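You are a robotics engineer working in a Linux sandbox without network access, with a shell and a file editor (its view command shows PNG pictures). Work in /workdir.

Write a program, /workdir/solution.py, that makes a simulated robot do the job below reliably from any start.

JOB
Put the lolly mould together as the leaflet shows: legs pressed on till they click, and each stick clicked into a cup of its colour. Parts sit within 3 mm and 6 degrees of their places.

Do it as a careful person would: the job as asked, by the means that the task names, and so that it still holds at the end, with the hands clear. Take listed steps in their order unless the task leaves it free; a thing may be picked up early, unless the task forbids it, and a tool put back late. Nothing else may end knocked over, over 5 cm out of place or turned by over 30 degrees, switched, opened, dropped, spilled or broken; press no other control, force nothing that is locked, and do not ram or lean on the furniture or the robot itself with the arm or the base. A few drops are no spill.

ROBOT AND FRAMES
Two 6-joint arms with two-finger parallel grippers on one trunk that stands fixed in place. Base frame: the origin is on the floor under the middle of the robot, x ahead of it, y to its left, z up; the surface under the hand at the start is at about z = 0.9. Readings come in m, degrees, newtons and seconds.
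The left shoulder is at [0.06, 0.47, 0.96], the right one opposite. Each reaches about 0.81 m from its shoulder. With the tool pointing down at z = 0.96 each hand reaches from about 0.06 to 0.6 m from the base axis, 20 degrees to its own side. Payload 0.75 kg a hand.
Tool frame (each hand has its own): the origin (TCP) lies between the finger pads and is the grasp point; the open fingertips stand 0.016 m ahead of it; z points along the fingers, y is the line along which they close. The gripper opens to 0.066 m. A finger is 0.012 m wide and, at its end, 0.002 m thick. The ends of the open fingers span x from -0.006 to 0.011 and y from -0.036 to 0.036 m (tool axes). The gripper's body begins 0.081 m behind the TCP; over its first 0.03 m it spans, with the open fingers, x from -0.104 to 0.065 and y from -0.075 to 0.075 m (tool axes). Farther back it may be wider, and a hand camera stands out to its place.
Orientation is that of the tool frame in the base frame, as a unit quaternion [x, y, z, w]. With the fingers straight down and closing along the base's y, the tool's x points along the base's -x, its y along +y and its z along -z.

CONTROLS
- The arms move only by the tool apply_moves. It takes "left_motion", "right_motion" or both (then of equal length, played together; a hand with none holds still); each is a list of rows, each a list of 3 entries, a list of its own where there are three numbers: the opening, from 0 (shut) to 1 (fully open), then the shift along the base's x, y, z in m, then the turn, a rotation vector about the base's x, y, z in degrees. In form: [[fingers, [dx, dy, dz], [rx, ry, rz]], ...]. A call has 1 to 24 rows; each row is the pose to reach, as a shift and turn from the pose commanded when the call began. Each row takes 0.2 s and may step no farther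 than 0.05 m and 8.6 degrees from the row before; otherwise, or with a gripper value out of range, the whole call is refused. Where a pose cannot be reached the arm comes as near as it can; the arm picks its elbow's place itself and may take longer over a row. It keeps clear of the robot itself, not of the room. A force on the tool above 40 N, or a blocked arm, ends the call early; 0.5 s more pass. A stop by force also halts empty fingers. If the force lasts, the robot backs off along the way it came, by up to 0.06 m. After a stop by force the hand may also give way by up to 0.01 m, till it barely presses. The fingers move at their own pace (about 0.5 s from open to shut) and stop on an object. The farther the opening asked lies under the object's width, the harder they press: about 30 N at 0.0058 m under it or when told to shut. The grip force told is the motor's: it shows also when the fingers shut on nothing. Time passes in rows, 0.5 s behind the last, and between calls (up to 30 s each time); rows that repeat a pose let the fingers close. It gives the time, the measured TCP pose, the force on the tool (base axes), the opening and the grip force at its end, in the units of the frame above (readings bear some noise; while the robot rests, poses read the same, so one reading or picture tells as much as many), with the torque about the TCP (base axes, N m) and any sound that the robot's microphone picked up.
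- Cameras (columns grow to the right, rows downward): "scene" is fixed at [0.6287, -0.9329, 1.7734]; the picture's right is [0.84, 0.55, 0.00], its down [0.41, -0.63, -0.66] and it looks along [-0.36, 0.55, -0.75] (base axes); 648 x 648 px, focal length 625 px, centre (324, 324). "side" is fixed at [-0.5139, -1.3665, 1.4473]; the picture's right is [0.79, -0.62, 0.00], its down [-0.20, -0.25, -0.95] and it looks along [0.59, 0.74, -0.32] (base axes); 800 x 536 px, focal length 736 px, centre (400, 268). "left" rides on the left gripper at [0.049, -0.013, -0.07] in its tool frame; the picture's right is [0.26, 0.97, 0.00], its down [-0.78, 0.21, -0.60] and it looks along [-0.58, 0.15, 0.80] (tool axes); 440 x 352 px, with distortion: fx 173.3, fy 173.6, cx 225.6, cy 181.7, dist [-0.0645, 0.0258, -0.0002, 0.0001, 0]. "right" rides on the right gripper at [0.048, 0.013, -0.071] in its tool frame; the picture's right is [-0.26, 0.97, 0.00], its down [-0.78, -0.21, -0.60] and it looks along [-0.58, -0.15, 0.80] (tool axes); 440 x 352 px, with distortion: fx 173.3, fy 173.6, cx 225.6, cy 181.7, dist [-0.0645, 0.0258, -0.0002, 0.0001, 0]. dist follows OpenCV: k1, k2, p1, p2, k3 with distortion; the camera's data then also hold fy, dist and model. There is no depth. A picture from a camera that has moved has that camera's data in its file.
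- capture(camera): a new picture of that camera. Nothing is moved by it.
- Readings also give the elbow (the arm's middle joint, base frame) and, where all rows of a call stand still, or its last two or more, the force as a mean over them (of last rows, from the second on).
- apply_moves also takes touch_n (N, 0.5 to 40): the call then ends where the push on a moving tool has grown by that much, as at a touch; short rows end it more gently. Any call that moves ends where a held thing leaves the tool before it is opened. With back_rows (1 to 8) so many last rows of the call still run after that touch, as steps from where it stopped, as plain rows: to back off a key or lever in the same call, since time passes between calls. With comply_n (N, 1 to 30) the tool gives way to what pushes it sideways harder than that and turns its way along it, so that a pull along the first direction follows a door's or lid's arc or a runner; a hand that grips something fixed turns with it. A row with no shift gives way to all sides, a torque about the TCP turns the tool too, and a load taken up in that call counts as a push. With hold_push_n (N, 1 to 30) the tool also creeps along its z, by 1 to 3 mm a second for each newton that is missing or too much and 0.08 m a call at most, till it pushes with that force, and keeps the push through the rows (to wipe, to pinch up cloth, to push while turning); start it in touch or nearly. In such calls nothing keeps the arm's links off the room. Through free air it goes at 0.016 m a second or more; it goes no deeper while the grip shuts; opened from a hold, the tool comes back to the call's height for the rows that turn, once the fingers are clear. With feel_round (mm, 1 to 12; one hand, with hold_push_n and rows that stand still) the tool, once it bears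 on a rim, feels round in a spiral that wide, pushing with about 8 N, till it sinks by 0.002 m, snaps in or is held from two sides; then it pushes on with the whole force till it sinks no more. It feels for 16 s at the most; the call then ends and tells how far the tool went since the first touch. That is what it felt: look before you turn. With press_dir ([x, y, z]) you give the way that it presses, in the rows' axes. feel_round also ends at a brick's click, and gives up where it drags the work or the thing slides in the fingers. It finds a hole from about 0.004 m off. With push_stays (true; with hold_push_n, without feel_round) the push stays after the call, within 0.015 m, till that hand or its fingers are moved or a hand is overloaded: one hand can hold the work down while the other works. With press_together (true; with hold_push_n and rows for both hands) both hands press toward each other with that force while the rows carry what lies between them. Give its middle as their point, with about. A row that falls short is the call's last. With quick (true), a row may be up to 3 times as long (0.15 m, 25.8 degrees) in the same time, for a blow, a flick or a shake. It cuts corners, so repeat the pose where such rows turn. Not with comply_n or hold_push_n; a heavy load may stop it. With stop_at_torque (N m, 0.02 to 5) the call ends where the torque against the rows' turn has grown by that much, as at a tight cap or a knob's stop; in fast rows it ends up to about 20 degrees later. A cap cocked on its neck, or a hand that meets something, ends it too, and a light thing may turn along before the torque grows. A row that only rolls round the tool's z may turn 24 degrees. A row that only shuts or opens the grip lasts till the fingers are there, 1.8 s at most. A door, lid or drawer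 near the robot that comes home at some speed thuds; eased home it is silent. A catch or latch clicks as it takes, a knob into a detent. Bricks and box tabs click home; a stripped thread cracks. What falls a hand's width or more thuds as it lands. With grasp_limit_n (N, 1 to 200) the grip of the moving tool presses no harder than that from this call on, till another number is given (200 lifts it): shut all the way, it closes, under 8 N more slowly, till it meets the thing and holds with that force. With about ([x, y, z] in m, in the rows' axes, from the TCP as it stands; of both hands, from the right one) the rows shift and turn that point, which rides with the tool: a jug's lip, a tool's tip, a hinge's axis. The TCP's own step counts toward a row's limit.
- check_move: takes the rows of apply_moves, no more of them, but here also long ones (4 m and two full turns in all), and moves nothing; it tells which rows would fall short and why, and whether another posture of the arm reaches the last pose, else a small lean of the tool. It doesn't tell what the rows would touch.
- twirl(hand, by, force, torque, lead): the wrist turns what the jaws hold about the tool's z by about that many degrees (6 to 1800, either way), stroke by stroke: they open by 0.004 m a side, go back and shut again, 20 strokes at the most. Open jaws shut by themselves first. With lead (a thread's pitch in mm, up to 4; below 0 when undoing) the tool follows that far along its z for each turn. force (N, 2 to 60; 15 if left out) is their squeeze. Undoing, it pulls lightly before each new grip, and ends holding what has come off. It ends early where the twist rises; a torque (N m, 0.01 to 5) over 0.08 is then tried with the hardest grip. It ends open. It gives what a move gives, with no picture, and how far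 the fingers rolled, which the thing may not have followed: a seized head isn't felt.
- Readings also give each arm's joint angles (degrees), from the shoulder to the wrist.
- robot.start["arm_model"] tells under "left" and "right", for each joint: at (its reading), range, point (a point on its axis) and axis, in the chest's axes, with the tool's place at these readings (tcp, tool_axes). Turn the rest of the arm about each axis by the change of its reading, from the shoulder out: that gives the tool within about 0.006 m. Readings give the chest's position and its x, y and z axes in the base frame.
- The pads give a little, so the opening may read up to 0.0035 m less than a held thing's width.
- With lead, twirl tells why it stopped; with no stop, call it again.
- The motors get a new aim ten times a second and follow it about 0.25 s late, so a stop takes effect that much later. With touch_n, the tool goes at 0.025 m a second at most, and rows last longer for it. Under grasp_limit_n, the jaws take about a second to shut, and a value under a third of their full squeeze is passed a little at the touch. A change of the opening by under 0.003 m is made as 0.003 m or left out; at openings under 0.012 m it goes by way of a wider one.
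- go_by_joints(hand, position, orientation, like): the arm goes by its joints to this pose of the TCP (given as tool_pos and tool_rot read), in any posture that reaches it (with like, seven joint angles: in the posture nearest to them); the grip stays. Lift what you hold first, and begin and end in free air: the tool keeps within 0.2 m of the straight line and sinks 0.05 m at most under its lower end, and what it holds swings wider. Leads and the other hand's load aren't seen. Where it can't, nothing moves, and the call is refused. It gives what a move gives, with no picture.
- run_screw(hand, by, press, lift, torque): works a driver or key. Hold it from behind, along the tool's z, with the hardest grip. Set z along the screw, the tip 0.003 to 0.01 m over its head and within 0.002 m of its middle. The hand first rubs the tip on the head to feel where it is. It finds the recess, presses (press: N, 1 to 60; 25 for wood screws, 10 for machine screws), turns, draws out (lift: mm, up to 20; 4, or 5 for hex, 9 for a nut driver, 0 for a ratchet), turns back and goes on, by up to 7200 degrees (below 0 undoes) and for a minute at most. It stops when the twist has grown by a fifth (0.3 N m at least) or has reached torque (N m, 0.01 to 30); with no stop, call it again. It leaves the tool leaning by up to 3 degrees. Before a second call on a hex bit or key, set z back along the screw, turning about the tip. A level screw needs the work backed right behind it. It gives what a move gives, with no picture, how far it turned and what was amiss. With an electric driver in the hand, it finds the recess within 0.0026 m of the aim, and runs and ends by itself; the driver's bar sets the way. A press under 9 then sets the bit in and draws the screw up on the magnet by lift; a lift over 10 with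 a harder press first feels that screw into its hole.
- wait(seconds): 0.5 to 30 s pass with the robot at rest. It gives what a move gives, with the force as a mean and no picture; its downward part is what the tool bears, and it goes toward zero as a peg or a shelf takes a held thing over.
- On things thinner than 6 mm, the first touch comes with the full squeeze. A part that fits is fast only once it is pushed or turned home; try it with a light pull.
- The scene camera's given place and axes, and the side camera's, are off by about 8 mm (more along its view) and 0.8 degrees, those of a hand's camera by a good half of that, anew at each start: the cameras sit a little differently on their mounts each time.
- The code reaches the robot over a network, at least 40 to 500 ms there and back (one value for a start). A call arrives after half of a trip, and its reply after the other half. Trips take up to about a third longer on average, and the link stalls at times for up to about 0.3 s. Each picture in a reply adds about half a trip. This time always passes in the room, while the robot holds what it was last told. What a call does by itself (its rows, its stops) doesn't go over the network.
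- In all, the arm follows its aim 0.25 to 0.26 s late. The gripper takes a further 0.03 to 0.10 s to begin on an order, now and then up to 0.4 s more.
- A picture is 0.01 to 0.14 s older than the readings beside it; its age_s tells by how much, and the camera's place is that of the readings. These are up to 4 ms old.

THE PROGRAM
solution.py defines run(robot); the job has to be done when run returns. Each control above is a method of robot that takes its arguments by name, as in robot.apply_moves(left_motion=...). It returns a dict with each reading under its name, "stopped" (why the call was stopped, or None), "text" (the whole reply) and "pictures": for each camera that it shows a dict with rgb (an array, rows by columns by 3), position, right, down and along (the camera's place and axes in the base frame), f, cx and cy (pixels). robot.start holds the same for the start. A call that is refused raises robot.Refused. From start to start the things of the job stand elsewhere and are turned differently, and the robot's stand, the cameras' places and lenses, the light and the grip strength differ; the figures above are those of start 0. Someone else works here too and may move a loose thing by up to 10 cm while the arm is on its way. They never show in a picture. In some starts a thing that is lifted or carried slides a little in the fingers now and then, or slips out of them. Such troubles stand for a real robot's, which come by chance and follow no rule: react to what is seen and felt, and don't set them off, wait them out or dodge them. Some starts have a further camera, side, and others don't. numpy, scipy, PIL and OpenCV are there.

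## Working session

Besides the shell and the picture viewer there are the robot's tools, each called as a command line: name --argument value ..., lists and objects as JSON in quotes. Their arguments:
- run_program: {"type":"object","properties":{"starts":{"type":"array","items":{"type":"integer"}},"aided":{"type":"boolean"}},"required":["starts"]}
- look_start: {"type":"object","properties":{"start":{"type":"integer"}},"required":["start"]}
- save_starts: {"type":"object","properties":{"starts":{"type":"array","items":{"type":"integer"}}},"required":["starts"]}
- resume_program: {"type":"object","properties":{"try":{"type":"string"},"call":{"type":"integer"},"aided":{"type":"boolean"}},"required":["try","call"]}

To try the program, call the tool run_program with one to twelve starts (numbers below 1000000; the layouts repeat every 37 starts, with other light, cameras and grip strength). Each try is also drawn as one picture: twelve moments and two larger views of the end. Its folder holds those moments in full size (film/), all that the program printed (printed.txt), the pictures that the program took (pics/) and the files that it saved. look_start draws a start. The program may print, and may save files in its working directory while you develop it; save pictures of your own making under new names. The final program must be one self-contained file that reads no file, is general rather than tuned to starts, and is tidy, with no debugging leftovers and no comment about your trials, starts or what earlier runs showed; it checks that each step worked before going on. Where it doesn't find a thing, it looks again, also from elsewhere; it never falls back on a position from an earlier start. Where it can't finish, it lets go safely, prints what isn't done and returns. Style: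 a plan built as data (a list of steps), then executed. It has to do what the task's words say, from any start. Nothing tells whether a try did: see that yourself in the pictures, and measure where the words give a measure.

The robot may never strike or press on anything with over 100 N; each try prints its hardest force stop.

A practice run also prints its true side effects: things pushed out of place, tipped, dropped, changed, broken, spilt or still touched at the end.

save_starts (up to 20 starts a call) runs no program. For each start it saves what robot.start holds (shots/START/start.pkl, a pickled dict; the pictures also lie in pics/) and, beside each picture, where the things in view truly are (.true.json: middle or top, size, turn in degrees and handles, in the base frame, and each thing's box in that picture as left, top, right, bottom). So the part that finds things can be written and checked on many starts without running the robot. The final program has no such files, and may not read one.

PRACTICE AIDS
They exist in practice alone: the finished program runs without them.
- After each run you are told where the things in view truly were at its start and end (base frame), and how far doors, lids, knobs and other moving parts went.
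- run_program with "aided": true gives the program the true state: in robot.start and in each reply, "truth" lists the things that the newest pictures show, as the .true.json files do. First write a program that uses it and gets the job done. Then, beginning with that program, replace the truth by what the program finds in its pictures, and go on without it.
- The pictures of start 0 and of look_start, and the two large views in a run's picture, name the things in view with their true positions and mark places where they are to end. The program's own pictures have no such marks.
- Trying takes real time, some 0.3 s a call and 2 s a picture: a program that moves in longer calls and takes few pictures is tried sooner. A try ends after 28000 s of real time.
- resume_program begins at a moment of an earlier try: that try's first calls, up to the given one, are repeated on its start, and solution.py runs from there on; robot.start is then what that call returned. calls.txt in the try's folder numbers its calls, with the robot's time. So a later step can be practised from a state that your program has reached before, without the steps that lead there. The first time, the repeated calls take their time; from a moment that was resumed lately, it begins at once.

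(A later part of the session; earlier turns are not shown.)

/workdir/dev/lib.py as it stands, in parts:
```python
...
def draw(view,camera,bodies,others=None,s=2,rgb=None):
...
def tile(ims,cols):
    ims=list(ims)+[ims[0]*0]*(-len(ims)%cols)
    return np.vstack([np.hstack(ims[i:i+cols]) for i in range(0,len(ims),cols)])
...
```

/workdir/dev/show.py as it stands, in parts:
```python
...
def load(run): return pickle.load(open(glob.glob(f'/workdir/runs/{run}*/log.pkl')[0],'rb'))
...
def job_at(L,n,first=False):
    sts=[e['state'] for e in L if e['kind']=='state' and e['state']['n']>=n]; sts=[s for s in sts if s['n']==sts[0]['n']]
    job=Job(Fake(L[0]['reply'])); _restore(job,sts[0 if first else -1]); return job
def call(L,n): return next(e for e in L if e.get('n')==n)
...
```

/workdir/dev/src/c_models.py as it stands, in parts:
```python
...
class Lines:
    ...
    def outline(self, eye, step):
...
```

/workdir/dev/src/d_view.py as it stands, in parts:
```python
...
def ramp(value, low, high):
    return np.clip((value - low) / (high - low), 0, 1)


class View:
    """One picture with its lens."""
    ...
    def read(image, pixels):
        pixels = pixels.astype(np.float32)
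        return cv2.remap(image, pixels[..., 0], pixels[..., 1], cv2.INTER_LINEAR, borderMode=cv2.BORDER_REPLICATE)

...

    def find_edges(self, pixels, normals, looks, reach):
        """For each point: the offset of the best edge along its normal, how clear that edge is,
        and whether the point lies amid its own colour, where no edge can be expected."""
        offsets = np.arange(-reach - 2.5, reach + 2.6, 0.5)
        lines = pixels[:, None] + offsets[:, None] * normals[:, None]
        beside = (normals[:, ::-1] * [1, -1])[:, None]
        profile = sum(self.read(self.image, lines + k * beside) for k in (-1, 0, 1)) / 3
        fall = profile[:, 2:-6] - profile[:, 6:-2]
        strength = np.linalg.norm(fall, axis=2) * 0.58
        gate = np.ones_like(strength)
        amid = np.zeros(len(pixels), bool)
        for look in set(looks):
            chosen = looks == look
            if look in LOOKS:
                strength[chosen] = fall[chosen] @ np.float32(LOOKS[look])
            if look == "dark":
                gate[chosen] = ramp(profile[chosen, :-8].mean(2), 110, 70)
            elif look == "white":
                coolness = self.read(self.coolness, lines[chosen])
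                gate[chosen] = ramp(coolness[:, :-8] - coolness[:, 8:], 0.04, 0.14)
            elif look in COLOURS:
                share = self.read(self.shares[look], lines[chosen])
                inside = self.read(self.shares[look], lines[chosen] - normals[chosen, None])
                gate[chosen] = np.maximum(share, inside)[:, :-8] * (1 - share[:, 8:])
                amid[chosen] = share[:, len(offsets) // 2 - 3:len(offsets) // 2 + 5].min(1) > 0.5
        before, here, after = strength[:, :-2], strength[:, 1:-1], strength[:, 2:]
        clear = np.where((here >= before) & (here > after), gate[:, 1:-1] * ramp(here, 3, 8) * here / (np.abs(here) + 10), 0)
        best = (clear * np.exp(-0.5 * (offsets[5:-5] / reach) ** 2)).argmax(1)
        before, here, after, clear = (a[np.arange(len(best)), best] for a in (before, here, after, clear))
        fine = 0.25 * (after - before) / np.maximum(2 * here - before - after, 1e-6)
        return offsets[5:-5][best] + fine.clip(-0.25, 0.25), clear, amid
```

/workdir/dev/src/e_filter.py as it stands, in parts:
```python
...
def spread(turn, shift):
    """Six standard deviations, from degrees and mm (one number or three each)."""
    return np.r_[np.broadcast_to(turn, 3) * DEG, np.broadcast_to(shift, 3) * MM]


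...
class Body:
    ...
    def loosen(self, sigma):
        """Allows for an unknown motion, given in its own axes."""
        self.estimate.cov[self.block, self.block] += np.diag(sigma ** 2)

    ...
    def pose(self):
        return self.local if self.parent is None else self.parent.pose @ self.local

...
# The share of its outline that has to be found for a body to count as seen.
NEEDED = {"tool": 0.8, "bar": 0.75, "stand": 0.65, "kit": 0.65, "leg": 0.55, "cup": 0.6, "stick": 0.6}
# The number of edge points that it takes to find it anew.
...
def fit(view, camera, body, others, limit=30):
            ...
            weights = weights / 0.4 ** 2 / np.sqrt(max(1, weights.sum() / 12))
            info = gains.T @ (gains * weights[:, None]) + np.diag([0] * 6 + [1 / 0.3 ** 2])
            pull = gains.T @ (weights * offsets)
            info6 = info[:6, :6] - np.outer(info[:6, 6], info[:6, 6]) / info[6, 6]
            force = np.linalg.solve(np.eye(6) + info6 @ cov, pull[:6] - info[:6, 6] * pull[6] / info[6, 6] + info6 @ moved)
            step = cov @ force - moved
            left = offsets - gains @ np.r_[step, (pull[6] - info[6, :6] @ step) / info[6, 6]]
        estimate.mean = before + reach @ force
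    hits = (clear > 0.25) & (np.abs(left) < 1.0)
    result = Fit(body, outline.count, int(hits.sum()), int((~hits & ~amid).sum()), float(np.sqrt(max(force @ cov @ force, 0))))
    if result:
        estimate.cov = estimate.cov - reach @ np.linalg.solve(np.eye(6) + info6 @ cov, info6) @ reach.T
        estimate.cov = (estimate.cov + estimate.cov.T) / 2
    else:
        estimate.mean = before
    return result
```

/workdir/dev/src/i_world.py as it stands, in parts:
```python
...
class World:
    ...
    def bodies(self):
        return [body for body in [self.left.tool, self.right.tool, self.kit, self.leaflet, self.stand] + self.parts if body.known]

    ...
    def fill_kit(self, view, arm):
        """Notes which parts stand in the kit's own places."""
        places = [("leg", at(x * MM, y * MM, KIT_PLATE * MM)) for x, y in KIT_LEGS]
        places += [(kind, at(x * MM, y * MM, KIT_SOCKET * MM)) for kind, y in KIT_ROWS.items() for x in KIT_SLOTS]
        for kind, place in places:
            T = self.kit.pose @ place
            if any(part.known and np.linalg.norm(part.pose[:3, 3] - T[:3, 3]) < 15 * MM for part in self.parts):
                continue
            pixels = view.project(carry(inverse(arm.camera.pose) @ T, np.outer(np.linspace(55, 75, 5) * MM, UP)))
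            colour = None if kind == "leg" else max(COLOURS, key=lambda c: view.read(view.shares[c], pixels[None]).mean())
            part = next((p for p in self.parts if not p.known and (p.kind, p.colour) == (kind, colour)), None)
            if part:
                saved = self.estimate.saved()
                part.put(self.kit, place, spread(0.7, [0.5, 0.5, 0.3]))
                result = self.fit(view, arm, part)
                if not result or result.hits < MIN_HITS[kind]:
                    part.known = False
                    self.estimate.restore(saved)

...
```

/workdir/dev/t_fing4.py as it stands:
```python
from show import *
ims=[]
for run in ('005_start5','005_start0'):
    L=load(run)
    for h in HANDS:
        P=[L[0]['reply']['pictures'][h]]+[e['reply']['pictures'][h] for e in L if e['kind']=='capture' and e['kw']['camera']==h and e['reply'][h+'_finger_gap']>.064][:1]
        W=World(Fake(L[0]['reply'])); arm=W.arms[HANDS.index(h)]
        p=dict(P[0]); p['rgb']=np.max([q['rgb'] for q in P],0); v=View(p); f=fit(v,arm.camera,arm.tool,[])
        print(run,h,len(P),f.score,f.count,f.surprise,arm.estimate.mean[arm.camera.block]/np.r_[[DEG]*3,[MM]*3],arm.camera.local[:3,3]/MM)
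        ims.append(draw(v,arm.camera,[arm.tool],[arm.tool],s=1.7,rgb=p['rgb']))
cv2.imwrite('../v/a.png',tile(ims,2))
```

View /workdir/v/a.png

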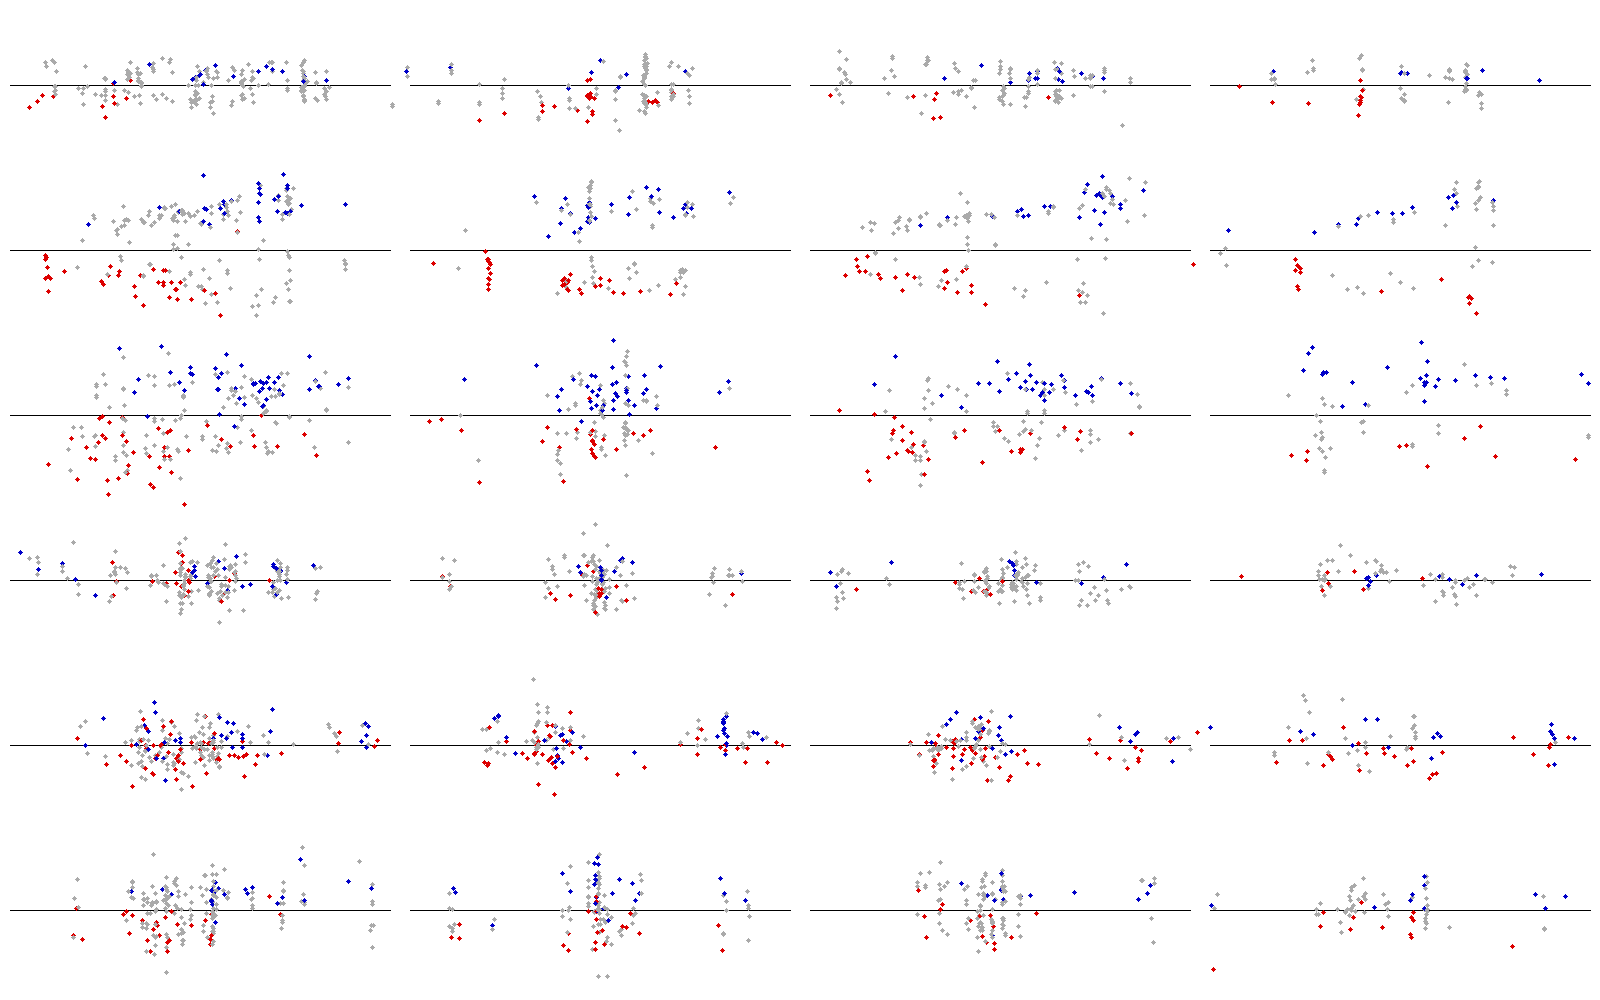

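```bash
cd /workdir/dev; sed -i "s/ and e\['reply'\]\[h+'_finger_gap'\]>.064//; s/s=1.7,rgb=p\['rgb'\]))/s=1.7,rgb=p['rgb'])[230:])/" t_fing4.py; python3 t_fing4.py
```

```text
Traceback (most recent call last):
  File "/workdir/dev/t_fing4.py", line 9, in <module>
    print(run,h,len(P),f.score,f.count,f.surprise,arm.estimate.mean[arm.camera.block]/np.r_[[DEG]*3,[MM]*3],arm.camera.local[:3,3]/MM)
                                                  ^^^^^^^^^^^^
AttributeError: 'Arm' object has no attribute 'estimate'
```

View /workdir/v/a.png

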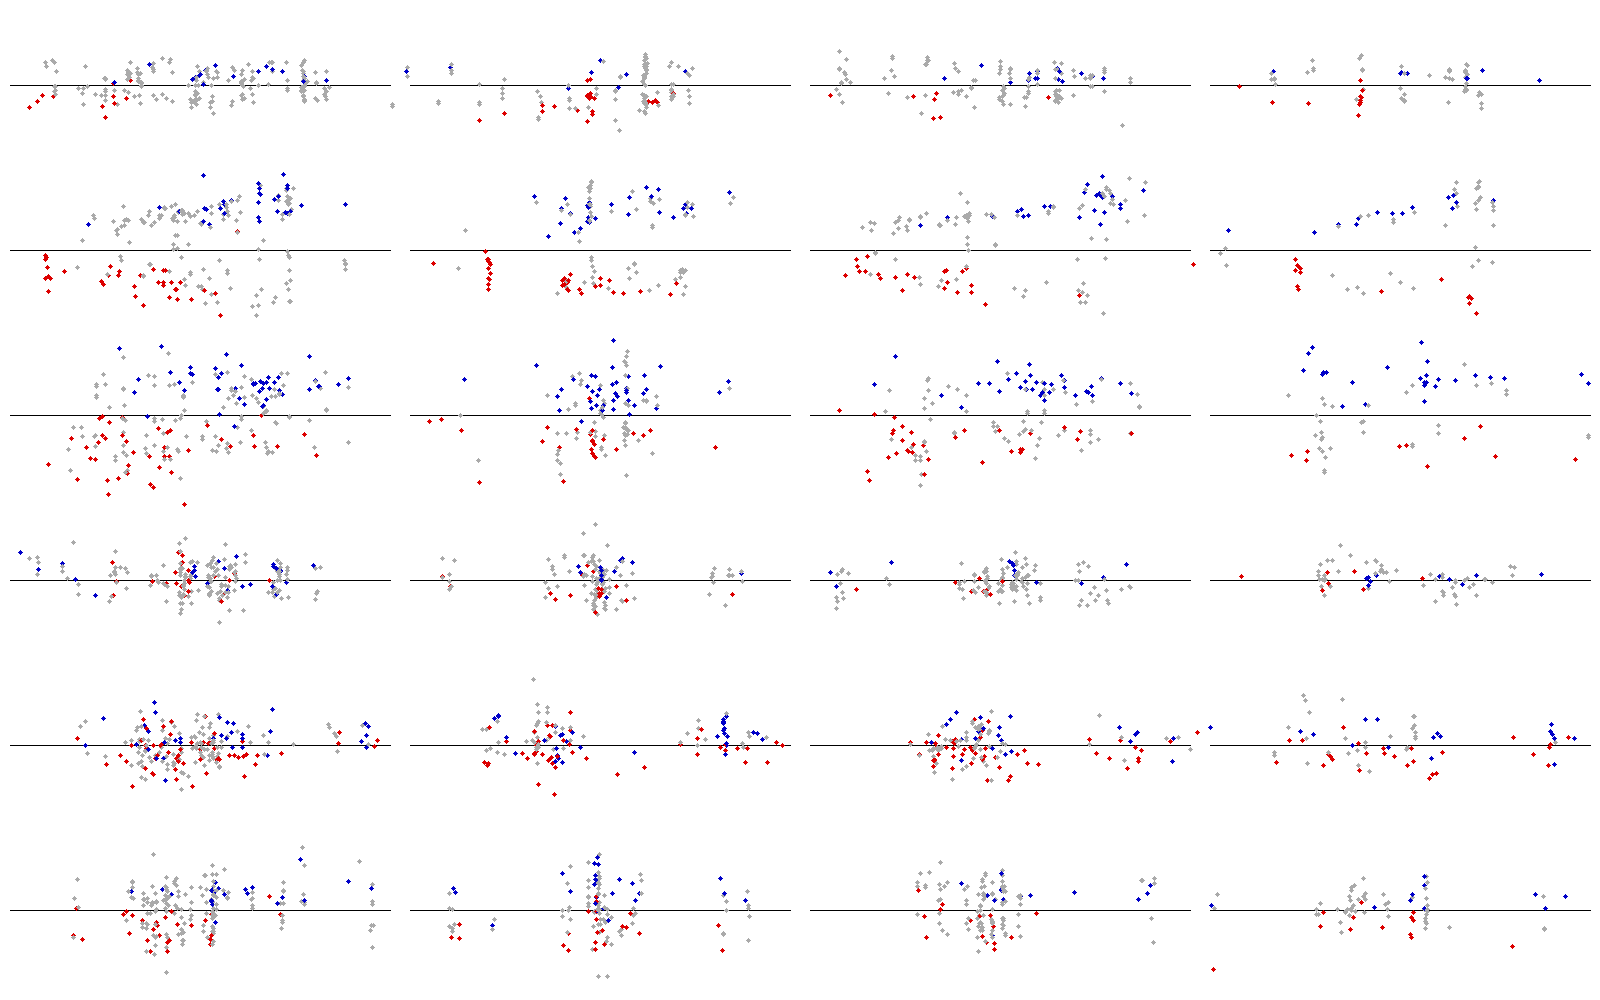

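```bash
cd /workdir/dev; sed -i "s/arm.estimate.mean/W.estimate.mean/" t_fing4.py; python3 t_fing4.py
```

```text
005_start5 left 2 0.9887005649717514 177 0.7207486946461371 [-0.08   0.066 -0.109  2.774  0.698  0.441] [ 47.731  -9.348 -71.695]
005_start5 right 2 1.0 172 2.077894826763079 [-0.104 -0.053  0.458  5.471 -1.351 -5.526] [ 50.653  18.592 -75.945]
005_start0 left 2 0.9942528735632183 174 1.8405512503592936 [ 0.169  0.09  -0.1   -0.006  6.958 -5.174] [ 47.188 -11.786 -78.748]
005_start0 right 2 1.0 175 1.2179342927682608 [ 0.055 -0.284 -0.173 -1.151 -0.846  3.445] [ 46.48   11.408 -69.099]
```

View /workdir/v/a.png

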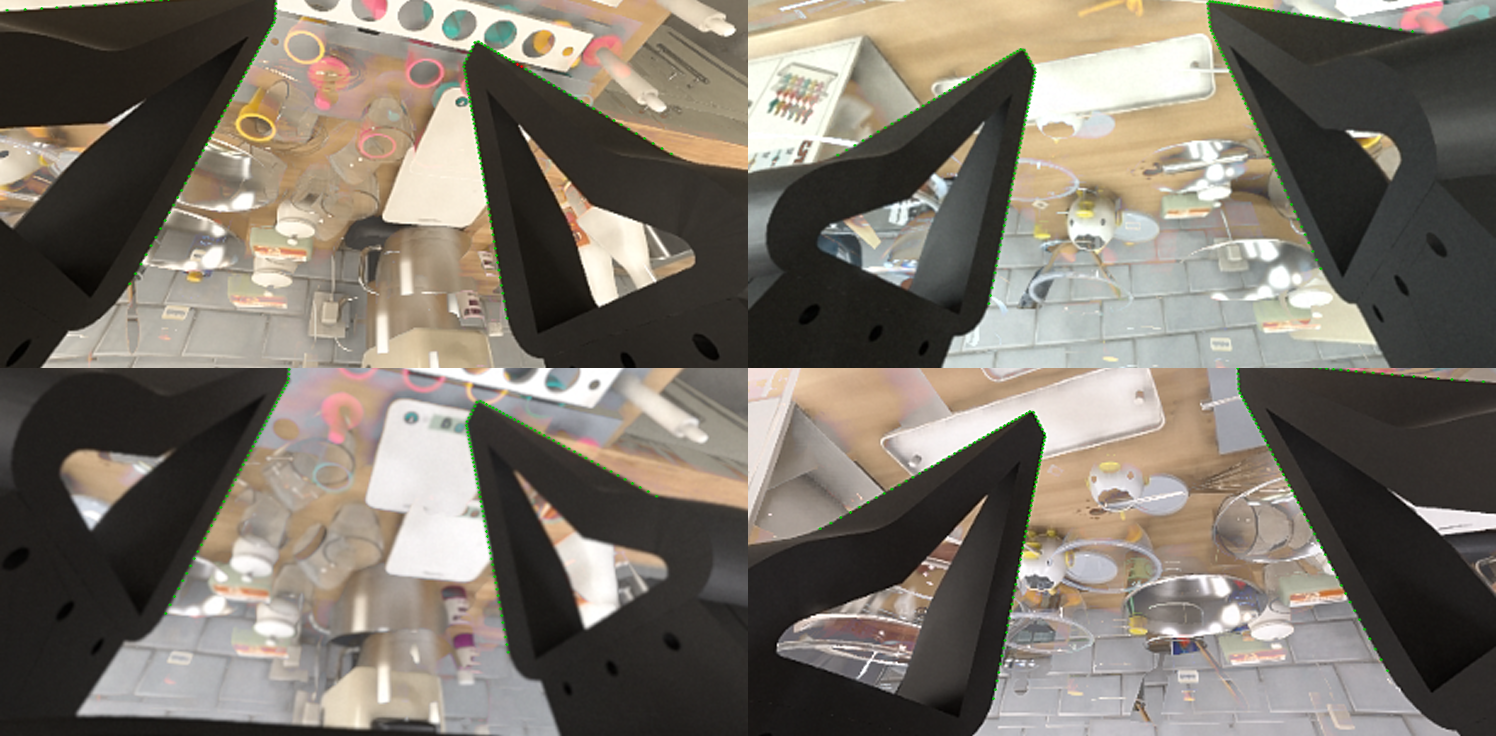

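```bash
cd /workdir; awk '/SEAT bar/{f=1} f' runs/005_start0/trace.txt | cut -c1-175 | awk '/SEAT/{p=1} /FETCH/{p=0} p' | grep -v "glide" | head -95
```

```text
  97   211 SEAT bar at 0 mm
 100   221    watch r bar 0.84/623/0.3 err [-2.7 -0.7  0.6] [-1.  6. -2.]  held [0.  0.2 0.4] [ 0.9 -0.1  0.1]
 100   221    astray 1.3 [-0.2 -0.1 39.2]
 102   224    watch r bar 0.86/623/0.1 err [-2.8 -0.7  0.5] [-0.8  6.2 -2.1]  held [0.  0.2 0.4] [ 0.9 -0.1  0.1]
 102   224    astray 1.0 [-0.9 -0.2 22.5]
 104   228    watch r bar 0.27/622/0.5! err [-2.8 -0.6  0.4] [-0.7  6.5 -2.1]  held [0.  0.2 0.4] [ 0.9 -0.1  0.1]
 105   231    grip r gap 61.6 F [-0.1  0.3  3.4]
 107   233    watch r bar 0.85/477/2.7 stand 0.00/9/0.0! err [-3.   0.6  0.8] [3.9 6.2 0.3] 
 132   291 SEAT pink cup at -110 mm
 134   296    watch r kit 0.98/179/0.4 bar 0.80/122/6.5! cup 0.82/106/1.1 err [ 1.7 -1.4 -1.9] [-6.4 -1.6  1.1]  held [ 1.  -3.  -0.6] [ 2.8  0.5 -1.3]
 134   296    astray 4.2 [ 3.1  2.  81.3]
 135   298    astray 2.5 [-0.2 -2.5 75.1]
 137   301    watch r bar 0.75/196/5.2! kit 0.96/91/0.6 stand 1.00/15/0.8 cup 0.70/65/0.3 err [ 1.4 -1.2 -2.1] [-6.9 -1.2  1.1]  held [ 1.  -2.9 -0.6] [ 2.8  0.6 -1.3]
 137   301    astray 1.9 [ 1.2 -1.5 25.5]
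 138   304    astray 1.5 [-1.3 -0.7 24.6]
 140   306    watch r bar 0.24/181/3.7! kit 1.00/66/0.3 stand 1.00/21/3.1 cup 0.71/69/0.7 err [ 1.4 -1.2 -2.3] [-6.3 -0.9  1.3]  held [ 1.  -2.9 -0.6] [ 2.8  0.5 -1.4]
 141   309    grip r gap 50.4 F [1.5 0.2 0.5]
 143   311    watch r bar 0.86/218/5.6 kit 0.92/119/3.5 stand 0.83/23/0.8 cup 0.91/59/1.5 err [ 1.3 -2.5 -1.7] [-1.6 -2.2  3.2] 
 150   326 SEAT yellow cup at -66 mm
 152   330    watch r bar 0.86/167/2.0 kit 0.94/156/1.4 stand 1.00/13/0.4 cup 0.57/102/1.9! err [ 1.4 -1.7 -1.5] [-1.9 -4.5  4.3]  held [-0.  -0.2  0. ] [-0.3 -0.   1.3]
 152   330    astray 2.2 [ 0.1  2.1 77. ]
 154   334    watch r bar 0.77/230/1.6 kit 0.99/76/0.8 stand 0.80/30/2.6 cup 0.63/69/1.7 err [ 1.1 -1.9 -1.7] [-2.3 -3.2  4.9]  held [-0.2  1.7  0.1] [1.6 0.1 4.9]
 154   334    astray 4.1 [-3.7 -0.9 21.4]
 155   337    astray 0.8 [-0.8  0.1 23. ]
 157   339    watch r bar 0.57/239/4.1! kit 1.00/63/1.2 stand 0.97/32/1.2 cup 0.63/65/1.2 err [ 1.  -1.6 -2. ] [-3.4 -2.8  4.2]  held [-0.4  1.9  0.2] [1.4 0.1 5.3]
 158   342    grip r gap 50.1 F [0.7 1.5 1.6]
 160   344    watch r bar 0.97/223/4.9 kit 0.81/122/4.9 stand 0.70/30/0.8 cup 0.68/60/1.2 err [ 1.3 -2.5 -1.5] [ 0.9 -3.1  4.5] 
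 165   357 SEAT teal cup at -22 mm
 167   363    watch r kit 0.95/175/0.4 bar 0.90/154/8.2! stand 0.00/9/0.0! cup 0.68/121/0.7 err [ 1.7 -0.8 -2.2] [-2.9 -3.3  2.1]  held [-0.3 -2.1  0.3] [ 0.3 -0.1 -1.6]
 167   363    astray 3.7 [ 1.5  2.9 84. ]
 168   366    astray 1.0 [-0.8 -0.6 74.6]
 170   368    watch r bar 0.63/263/5.3! kit 1.00/81/0.3 stand 0.94/34/1.9 cup 0.68/87/1.1 err [ 1.4 -0.8 -2.4] [-2.6 -3.2  2.4]  held [-0.3 -2.   0.3] [ 0.2 -0.2 -1.4]
 170   368    astray 2.0 [-1.6 -1.1 23.7]
 171   371    astray 1.6 [ 1.5  0.2 25.4]
 173   374    watch r bar 0.43/289/5.5! kit 1.00/52/0.6 stand 0.91/43/1.9 cup 0.49/90/0.3! err [ 1.2 -0.9 -2.4] [-2.9 -3.   2.6]  held [-0.3 -2.   0.3] [ 0.2 -0.2 -1.4]
 174   378    grip r gap 49.8 F [-3.7 -1.6 -1.6]
 176   380    watch r bar 0.95/237/5.6 kit 0.78/121/4.6 stand 0.88/42/1.1 cup 0.79/57/0.9 err [ 1.  -1.6 -1.7] [ 1.9 -4.1  5.7] 
 202   436 SEAT pink cup at 22 mm
 204   441    watch r bar 0.86/191/3.0 kit 0.98/101/1.5 stand 0.79/33/0.9 cup 0.73/105/1.3 err [ 1.7 -1.  -1.3] [ 2.  -6.3  5.7]  held [ 1.5 -3.6 -0.9] [ 1.7  0.6 -2.2]
 204   441    astray 2.3 [ 1.2  1.1 77.2]
 206   445    watch r bar 0.72/216/2.2! stand 1.00/53/4.1 kit 1.00/28/4.0 cup 0.72/66/1.1 err [ 1.7 -0.9 -2.2] [-0.6 -6.7  5.6]  held [ 1.5 -3.6 -0.9] [ 1.8  0.7 -2. ]
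 206   445    astray 4.3 [ 3.  -2.9 27.1]
 207   448    astray 0.8 [ 0.8 -0.2 23.9]
 209   450    watch r bar 0.57/171/4.4! stand 1.00/61/1.7 kit 1.00/12/2.4 cup 0.74/65/0.8 err [ 1.4 -0.8 -2.4] [-1.2 -7.2  5.2]  held [ 1.4 -3.5 -0.9] [ 1.8  0.6 -2. ]
 210   453    grip r gap 50.4 F [-0.1 -1.   2. ]
 212   456    watch r bar 0.89/193/4.0 stand 0.75/56/2.2 kit 1.00/42/1.3 cup 0.93/58/1.1 err [ 1.9 -1.7 -1.6] [ 3.5 -6.2  5.9] 
 238   511 SEAT yellow cup at 66 mm
 240   517    watch r bar 0.54/171/3.6! kit 0.95/85/0.4 stand 1.00/37/2.2 cup 0.61/110/0.7 err [ 2.3 -0.4 -1.8] [ 1.6 -5.9  3.7]  held [-0.5  1.1  0.3] [ 0.1  0.1 -0.1]
 240   517    astray 1.2 [ 0.2 -1.  82. ]
 242   521    watch r bar 0.76/175/4.3 stand 0.93/57/2.7 kit 1.00/21/0.8 cup 0.72/75/0.4 err [ 1.8 -1.3 -1.7] [ 4.9 -6.2  7.4]  held [-0.6  1.3  0.4] [ 0.1  0.1 -0.1]
 242   521    astray 2.9 [-1.1 -2.5 19.7]
 243   524    astray 1.0 [-0.5 -0.8 25. ]
 245   526    watch r bar 0.59/140/2.2! stand 1.00/63/1.8 kit 0.00/7/0.0! cup 0.62/74/0.9 err [ 1.6 -1.2 -2.2] [ 3.4 -6.3  6.9]  held [-0.6  1.6  0.4] [-0.   0.1 -0.1]
 246   529    grip r gap 49.8 F [-0.1 -0.6  1.2]
 248   531    watch r bar 0.95/151/3.2 stand 0.95/56/2.7 kit 1.00/39/1.4 cup 0.69/62/1.2 err [ 2.1 -1.6 -1.8] [ 6.7 -5.9  6.3] 
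 272   582 SEAT teal cup at 110 mm
 275   590    watch r bar 0.80/84/3.4 stand 0.36/14/0.4! cup 0.49/108/0.6! err [-2.  -2.1  0.4] [-2.1  3.6  6.7]  held [ 0. -0. -0.] [0.2 0.  0.1]
 275   590    astray 3.9 [-1.8 -3.3 72.6]
 276   593    astray 1.1 [ 0.8 -0.8 72.8]
 278   596    watch r bar 0.92/97/1.6 stand 0.52/25/0.6! cup 0.73/72/1.0 err [-2.5 -1.8  0.1] [-2.5  5.   7.3]  held [-1.1  1.   0.7] [ 0.5  0.  -1.1]
 278   596    astray 2.8 [-1.1  2.1 26.8]
 279   598    astray 1.3 [-1.2  0.4 25. ]
 281   601    watch r bar 0.88/56/1.2 stand 1.00/28/5.1 cup 0.73/51/0.3 err [-2.1 -2.6 -0.5] [-5.7  4.   5.3]  held [-1.   1.1  0.6] [ 0.4  0.1 -1.1]
 282   604    grip r gap 49.8 F [-0.7 -0.2  0.9]
 284   606    watch r bar 0.90/116/4.2 stand 0.55/29/1.4! cup 0.91/35/1.4 err [-2.5 -2.1  0.3] [-2.6  5.2  6.9] 
 291   623 SEAT pink stick at -110 mm
 293   627    watch r kit 0.99/238/0.8 bar 0.91/57/3.8 stick 0.93/97/1.2 cup 0.97/31/1.1 err [ 2.  -1.9 -1.4] [-2.5 -3.1  2.2]  held [ 0.3  1.2 -0.2] [-0.4  0.3 -2.8]
 293   627    astray 2.1 [-1.9 -0.6 73.1]
 295   632    watch r kit 0.99/199/1.4 bar 0.66/76/2.3! stand 1.00/13/0.4 stick 0.76/68/0.2 cup 0.68/31/1.7 err [ 1.8 -1.7 -1.9] [-3.9 -2.1  2.2]  held [ 0.3  1.2 -0.2] [-0.4 
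 295   632    astray 2.1 [-1.6 -1.3 10.2]
 296   635    astray 0.7 [ 0.4  0.5 13.1]
 298   636    watch r kit 1.00/188/1.6 bar 0.67/84/3.1! stand 1.00/12/0.4 stick 0.80/68/0.4 cup 0.59/34/2.2! err [ 1.5 -1.6 -2. ] [-4.5 -2.2  1.8]  held [ 0.2  1.2 -0.2] [-0.5
 299   640    REPLY None ['heard: snap']
 299   640    press (25,) F [ 5.2  7.  20.4] pos [ 373.2 -139.7 1048. ]
 300   640    watch r kit 1.00/173/1.2 bar 0.69/86/2.1! stand 1.00/15/0.3 stick 0.72/68/0.6 cup 0.63/31/2.6 err [ 1.5 -1.3 -1.9] [-5.4 -2.   1.8]  held [ 0.3  1.1 -0.2] [-0.5 
 301   643    press (0,) F [0.7 0.9 0.1] pos [ 372.7 -139.9 1048.1]
 302   645    grip r gap 28.6 F [4.  4.7 1.5]
 304   648    watch r kit 0.99/187/0.9 bar 0.88/84/2.9 stand 1.00/15/1.1 cup 0.54/26/1.4! stick 0.95/58/1.8 err [ 1.8 -1.8 -1.7] [-3.6 -2.6  2.1] 
```

```bash
cd /workdir/dev; python3 show.py 005_start0 152 173 275 304 s=1.7
```

```text
(no output)
```

View /workdir/v/a.png

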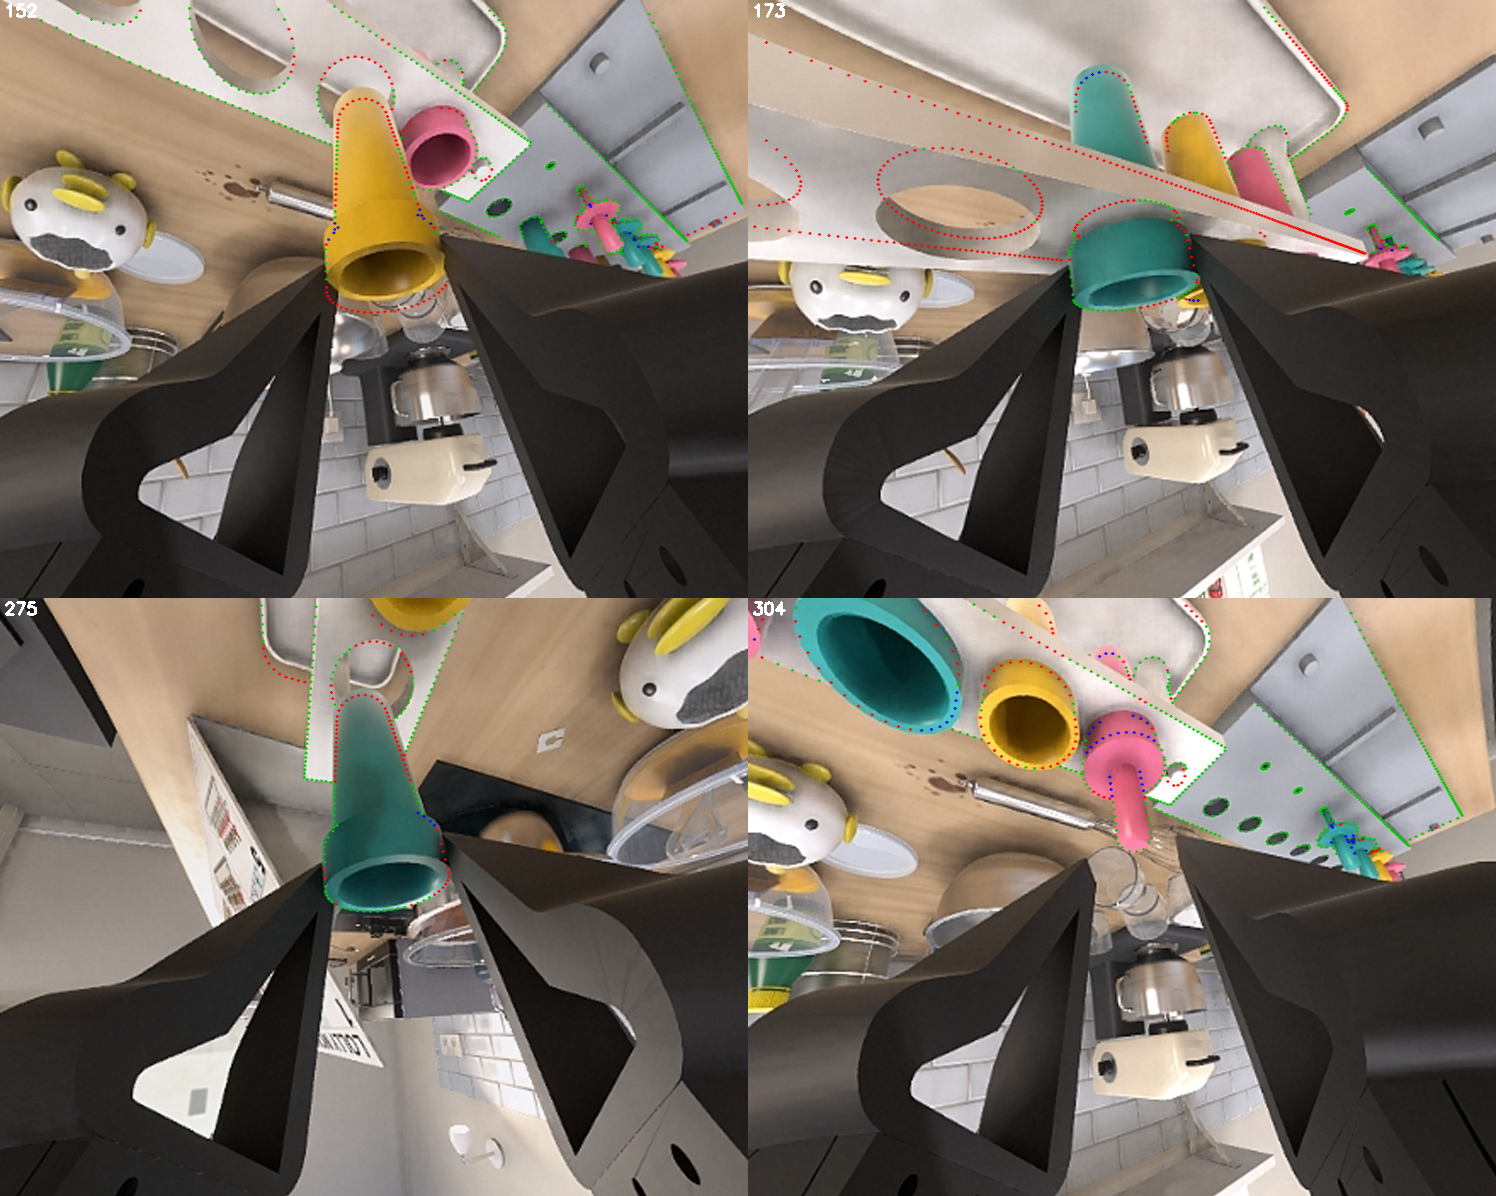

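```bash
cd /workdir/dev; cat > t_held.py <<'E'
from show import *
import lib
def collect():
    out=[]
    for run in sys.argv[1:] or ('005_start0','005_start5'):
        L=load(run)
        for e in L:
            if e['kind']=='capture':
                job=job_at(L,e['n'],True); W=job.world; arm=W.arms[HANDS.index(e['kw']['camera'])]
                if arm.held and arm.held.kind in('cup','stick') and (run=='005_start0' or arm.held.pose[2,3]>1.0 or arm.hand=='left'): out.append((run,e['n'],W,arm,e['reply']['pictures'][arm.hand]))
    return out
res={}; ims=[]
for run,n,W,arm,p in collect():
    v=View(p); b=arm.held; b.loosen(spread(2,2.5)); f=W.fit(v,arm,b); res.setdefault(str(b),[]).append(f.score)
    if f.score<.7 and len(ims)<12:
        im=draw(v,arm.camera,[b],W.bodies(),s=2,rgb=p['rgb'])[40:440,280:620].copy(); cv2.putText(im,'%s %d %.2f'%(run[-1],n,f.score),(4,16),0,.55,(255,255,255),2); ims.append(im)
for k,v in res.items(): print(k,np.sort(v).round(2))
if ims: cv2.imwrite('../v/a.png',tile(ims,4))
E
python3 t_held.py
```

```text
pink cup [0.73 0.77 0.78 0.84 0.86 0.87 0.92 0.93 0.93 0.95 0.96 1.  ]
yellow cup [0.6  0.6  0.63 0.64 0.68 0.68 0.7  0.7  0.72 0.72 0.77]
teal cup [0.56 0.61 0.69 0.7  0.71 0.72 0.74 0.83 0.83 0.84]
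pink stick [0.79 0.82 0.84 0.89 0.94 0.96 0.97]
yellow stick [0.69 0.78 0.84 0.85]
teal stick [0.7  0.72 0.87 0.95]
```

View /workdir/v/a.png

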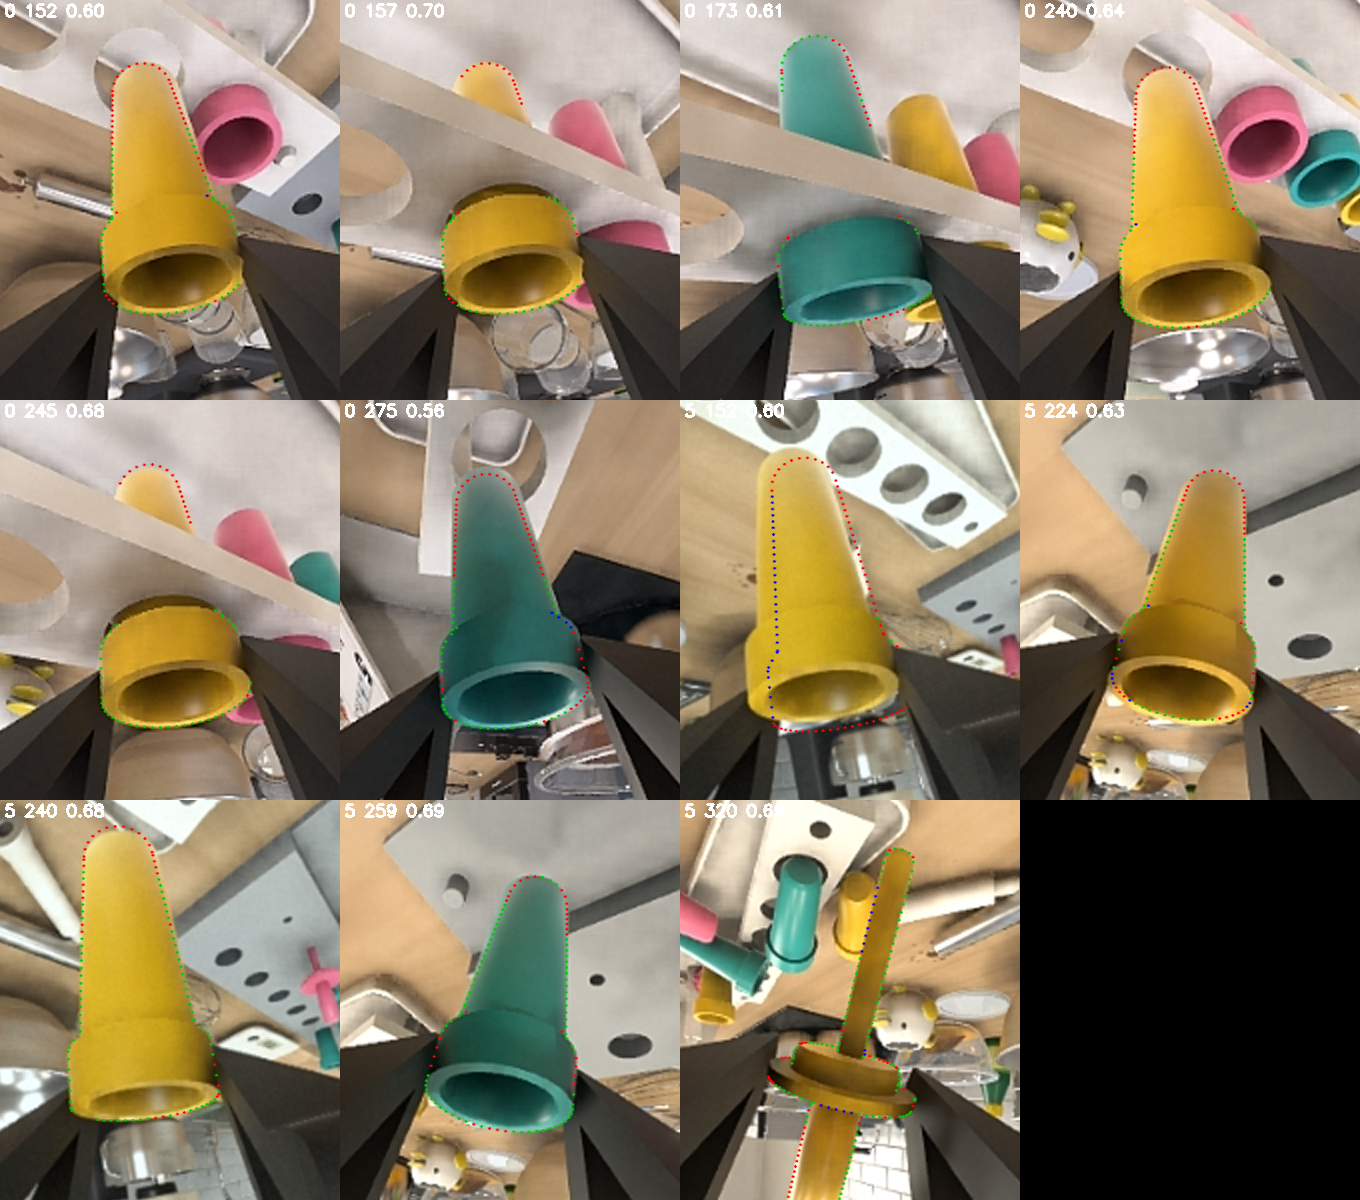

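```bash
cd /workdir/dev; python3 - <<'E'
import re
p='src/d_view.py'; s=open(p).read()
s=s.replace("""                gate[chosen] = np.maximum(share, inside)[:, :-8] * (1 - share[:, 8:])""","""                gate[chosen] = (0.55 + 0.45 * np.maximum(share, inside)[:, :-8]) * (1 - share[:, 8:])""")
s=s.replace("""                gate[chosen] = ramp(profile[chosen, :-8].mean(2), 110, 70)""","""                gate[chosen] = ramp(profile[chosen, :-8].mean(2), 110, 70) * ramp(profile[chosen, 8:].mean(2), 70, 100)""")
s=s.replace('''    def find_edges(self''','''    def shows(self, colour, pixels):
        """The share of some pixels that have a colour."""
        return self.read(self.shares[colour], pixels[None]).mean()

    def find_edges(self''')
open(p,'w').write(s)
p='src/e_filter.py'; s=open(p).read()
s=s.replace('''NEEDED = {"tool": 0.8, "bar": 0.75, "stand": 0.65, "kit": 0.65, "leg": 0.55, "cup": 0.6, "stick": 0.6}''','''NEEDED = {"tool": 0.9, "bar": 0.72, "stand": 0.65, "kit": 0.65, "leg": 0.55, "cup": 0.65, "stick": 0.65}''')
s=s.replace('''    hits = (clear > 0.25) & (np.abs(left) < 1.0)
''','''    hits = (clear > 0.25) & (np.abs(left) < 1.0)
    hits &= not body.colour or view.shows(body.colour, outline.pixels - 1.5 * outline.normals) > 0.4
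''')
open(p,'w').write(s)
p='src/i_world.py'; s=open(p).read()
s=s.replace("key=lambda c: view.read(view.shares[c], pixels[None]).mean())","key=lambda c: view.shows(c, pixels))")
open(p,'w').write(s)
E
python3 t_held.py; cat t_world.py
```

```text
pink cup [0.74 0.78 0.79 0.84 0.86 0.88 0.91 0.93 0.93 0.94 0.95 1.  ]
yellow cup [0.76 0.76 0.83 0.85 0.87 0.9  0.9  0.91 0.92 0.93 0.97]
teal cup [0.   0.76 0.78 0.8  0.81 0.83 0.85 0.89 0.93 0.94]
pink stick [0.79 0.83 0.84 0.89 0.94 0.97 0.97]
yellow stick [0.8  0.86 0.87 0.91]
teal stick [0.82 0.86 0.87 0.95]
from lib import *
CUPC={150:'yellow',90:'teal',30:'pink',-30:'pink',-90:'yellow',-150:'teal'}
STC={150:'yellow',90:'pink',30:'teal',-30:'teal',-90:'yellow',-150:'pink'}
def world_from(E,truth):
    B=[]
    bar=[truth_pose(t)[1] for t in truth if t['name']=='holder bar'][0]
    K=pose(bar[:3,:3],[bar[0,3],bar[1,3],TABLE])
    if K[1,0]>0: K=K@at(yaw=np.pi)
    kit=Body(E,'kit',kit_shapes()); kit.put(None,K,spread([0,0,.3],[.3,.3,0])); B.append(kit)
    for t in truth:
        k,T=truth_pose(t)
        if T is None: continue
        if k=='stand':
            b=Body(E,k,stand_shapes()); b.put(None,at(T[0,3],T[1,3],TABLE,yaw_of(T)),spread([0,0,.3],[.3,.3,0])); B.append(b); continue
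        loc=inverse(K)@T; x,y,z=loc[:3,3]/MM
        if k=='bar': b=Body(E,k,part_shapes(k)); b.put(kit,at(0,0,14*MM),spread(0,0))
        elif k=='leg': b=Body(E,k,part_shapes(k)); b.put(kit,at(np.sign(x)*.191,-.003,.006),spread(0.2,0.3))
        else:
            s=min(KIT_SLOTS,key=lambda v:abs(v-x)); row=KIT_CUP_ROW if k=='cup' else KIT_STICK_ROW
            if abs(s-x)<4 and abs(y-row)<4:
                c=(CUPC if k=='cup' else STC)[s]; b=Body(E,k,part_shapes(k,c),c); b.put(kit,at(s*MM,row*MM,.004),spread(0.2,0.3))
            else:
                b=Body(E,k,part_shapes(k,'yellow'),'yellow'); b.put(None,at(T[0,3],T[1,3],TABLE),spread(0,[.3,.3,0]))
        B.append(b)
    return B
if __name__=='__main__':
  L=pickle.load(open('../runs/003_start0/log.pkl','rb'))
  ims=[]
  for d in L[1:]:
    if 'pictures' not in d: continue
    h,p=list(d['pictures'].items())[0]; st=d['state']
    E=Estimate(); B=world_from(E,d['truth'])
    T=toolpose(st,h)
    tool=Body(E,'tool',hand_shapes(st[h+'_finger_gap'])); tool.put(None,T,spread(2.5,6))
    cam=Body(E,'camera'); cam.put(tool,inverse(T)@campose(p),spread(0.3,5))
    v=View(p); t=time.time(); out=[]
    f=fit(v,cam,tool,[]); out.append('F %.2f'%f.score)
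    order=sorted(B,key=lambda b:{'bar':0 if h=='left' else 2,'stand':1}.get(b.kind,3))
    for b in order:
        f=fit(v,cam,b,B+[tool])
        if f.count>10: out.append('%s %.2f/%.1f'%(b.kind[:3],f.score,f.surprise))
    e=tool.pose; print(d['tag'],'dt',(e[:3,3]-T[:3,3])*1e3,'dr',np.degrees(rotvec(e[:3,:3]@T[:3,:3].T)),'cam',cam.local[:3,3]*1e3,'q',st[h+'_joint angles'],'%.1fs'%(time.time()-t)); print('    ',' '.join(out))
    if d['tag'] in ('cap left b','cap left e','cap right b','cap right d'): ims.append(draw(v,cam,B+[tool],s=1.8,rgb=p['rgb']))
  cv2.imwrite('../v/a.png',tile(ims,2))
```

```bash
cd /workdir/dev; sed -i 's/outline.normals) > 0.4/outline.normals) > 0.3/' src/e_filter.py; python3 t_held.py 005_start0 | grep teal; python3 - <<'E'
from show import *
L=load('005_start0'); p=call(L,275)['reply']['pictures']['right']; v=View(p)
hsv=cv2.cvtColor(v.image/255,cv2.COLOR_RGB2HSV)
for y in range(60,175,14): print(y,hsv[y,212],hsv[y,200],v.shares['teal'][y,212])
E
```

```text
teal cup [0.76 0.78 0.8  0.83 0.85 0.89 0.93]
60 [157.196   0.13    0.511] [77.928  0.067  0.594] 0.0
74 [169.201   0.293   0.407] [124.512   0.115   0.512] 0.63043815
88 [169.217   0.419   0.4  ] [152.281   0.271   0.442] 1.0
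102 [161.933   0.435   0.329] [157.357   0.359   0.408] 1.0
116 [162.295   0.469   0.306] [164.19    0.436   0.385] 1.0
130 [168.358   0.608   0.286] [168.347   0.505   0.368] 1.0
144 [169.44    0.622   0.282] [172.487   0.663   0.296] 1.0
158 [175.815   0.433   0.392] [173.527   0.666   0.274] 1.0
172 [180.902   0.749   0.229] [180.655   0.657   0.33 ] 1.0
```

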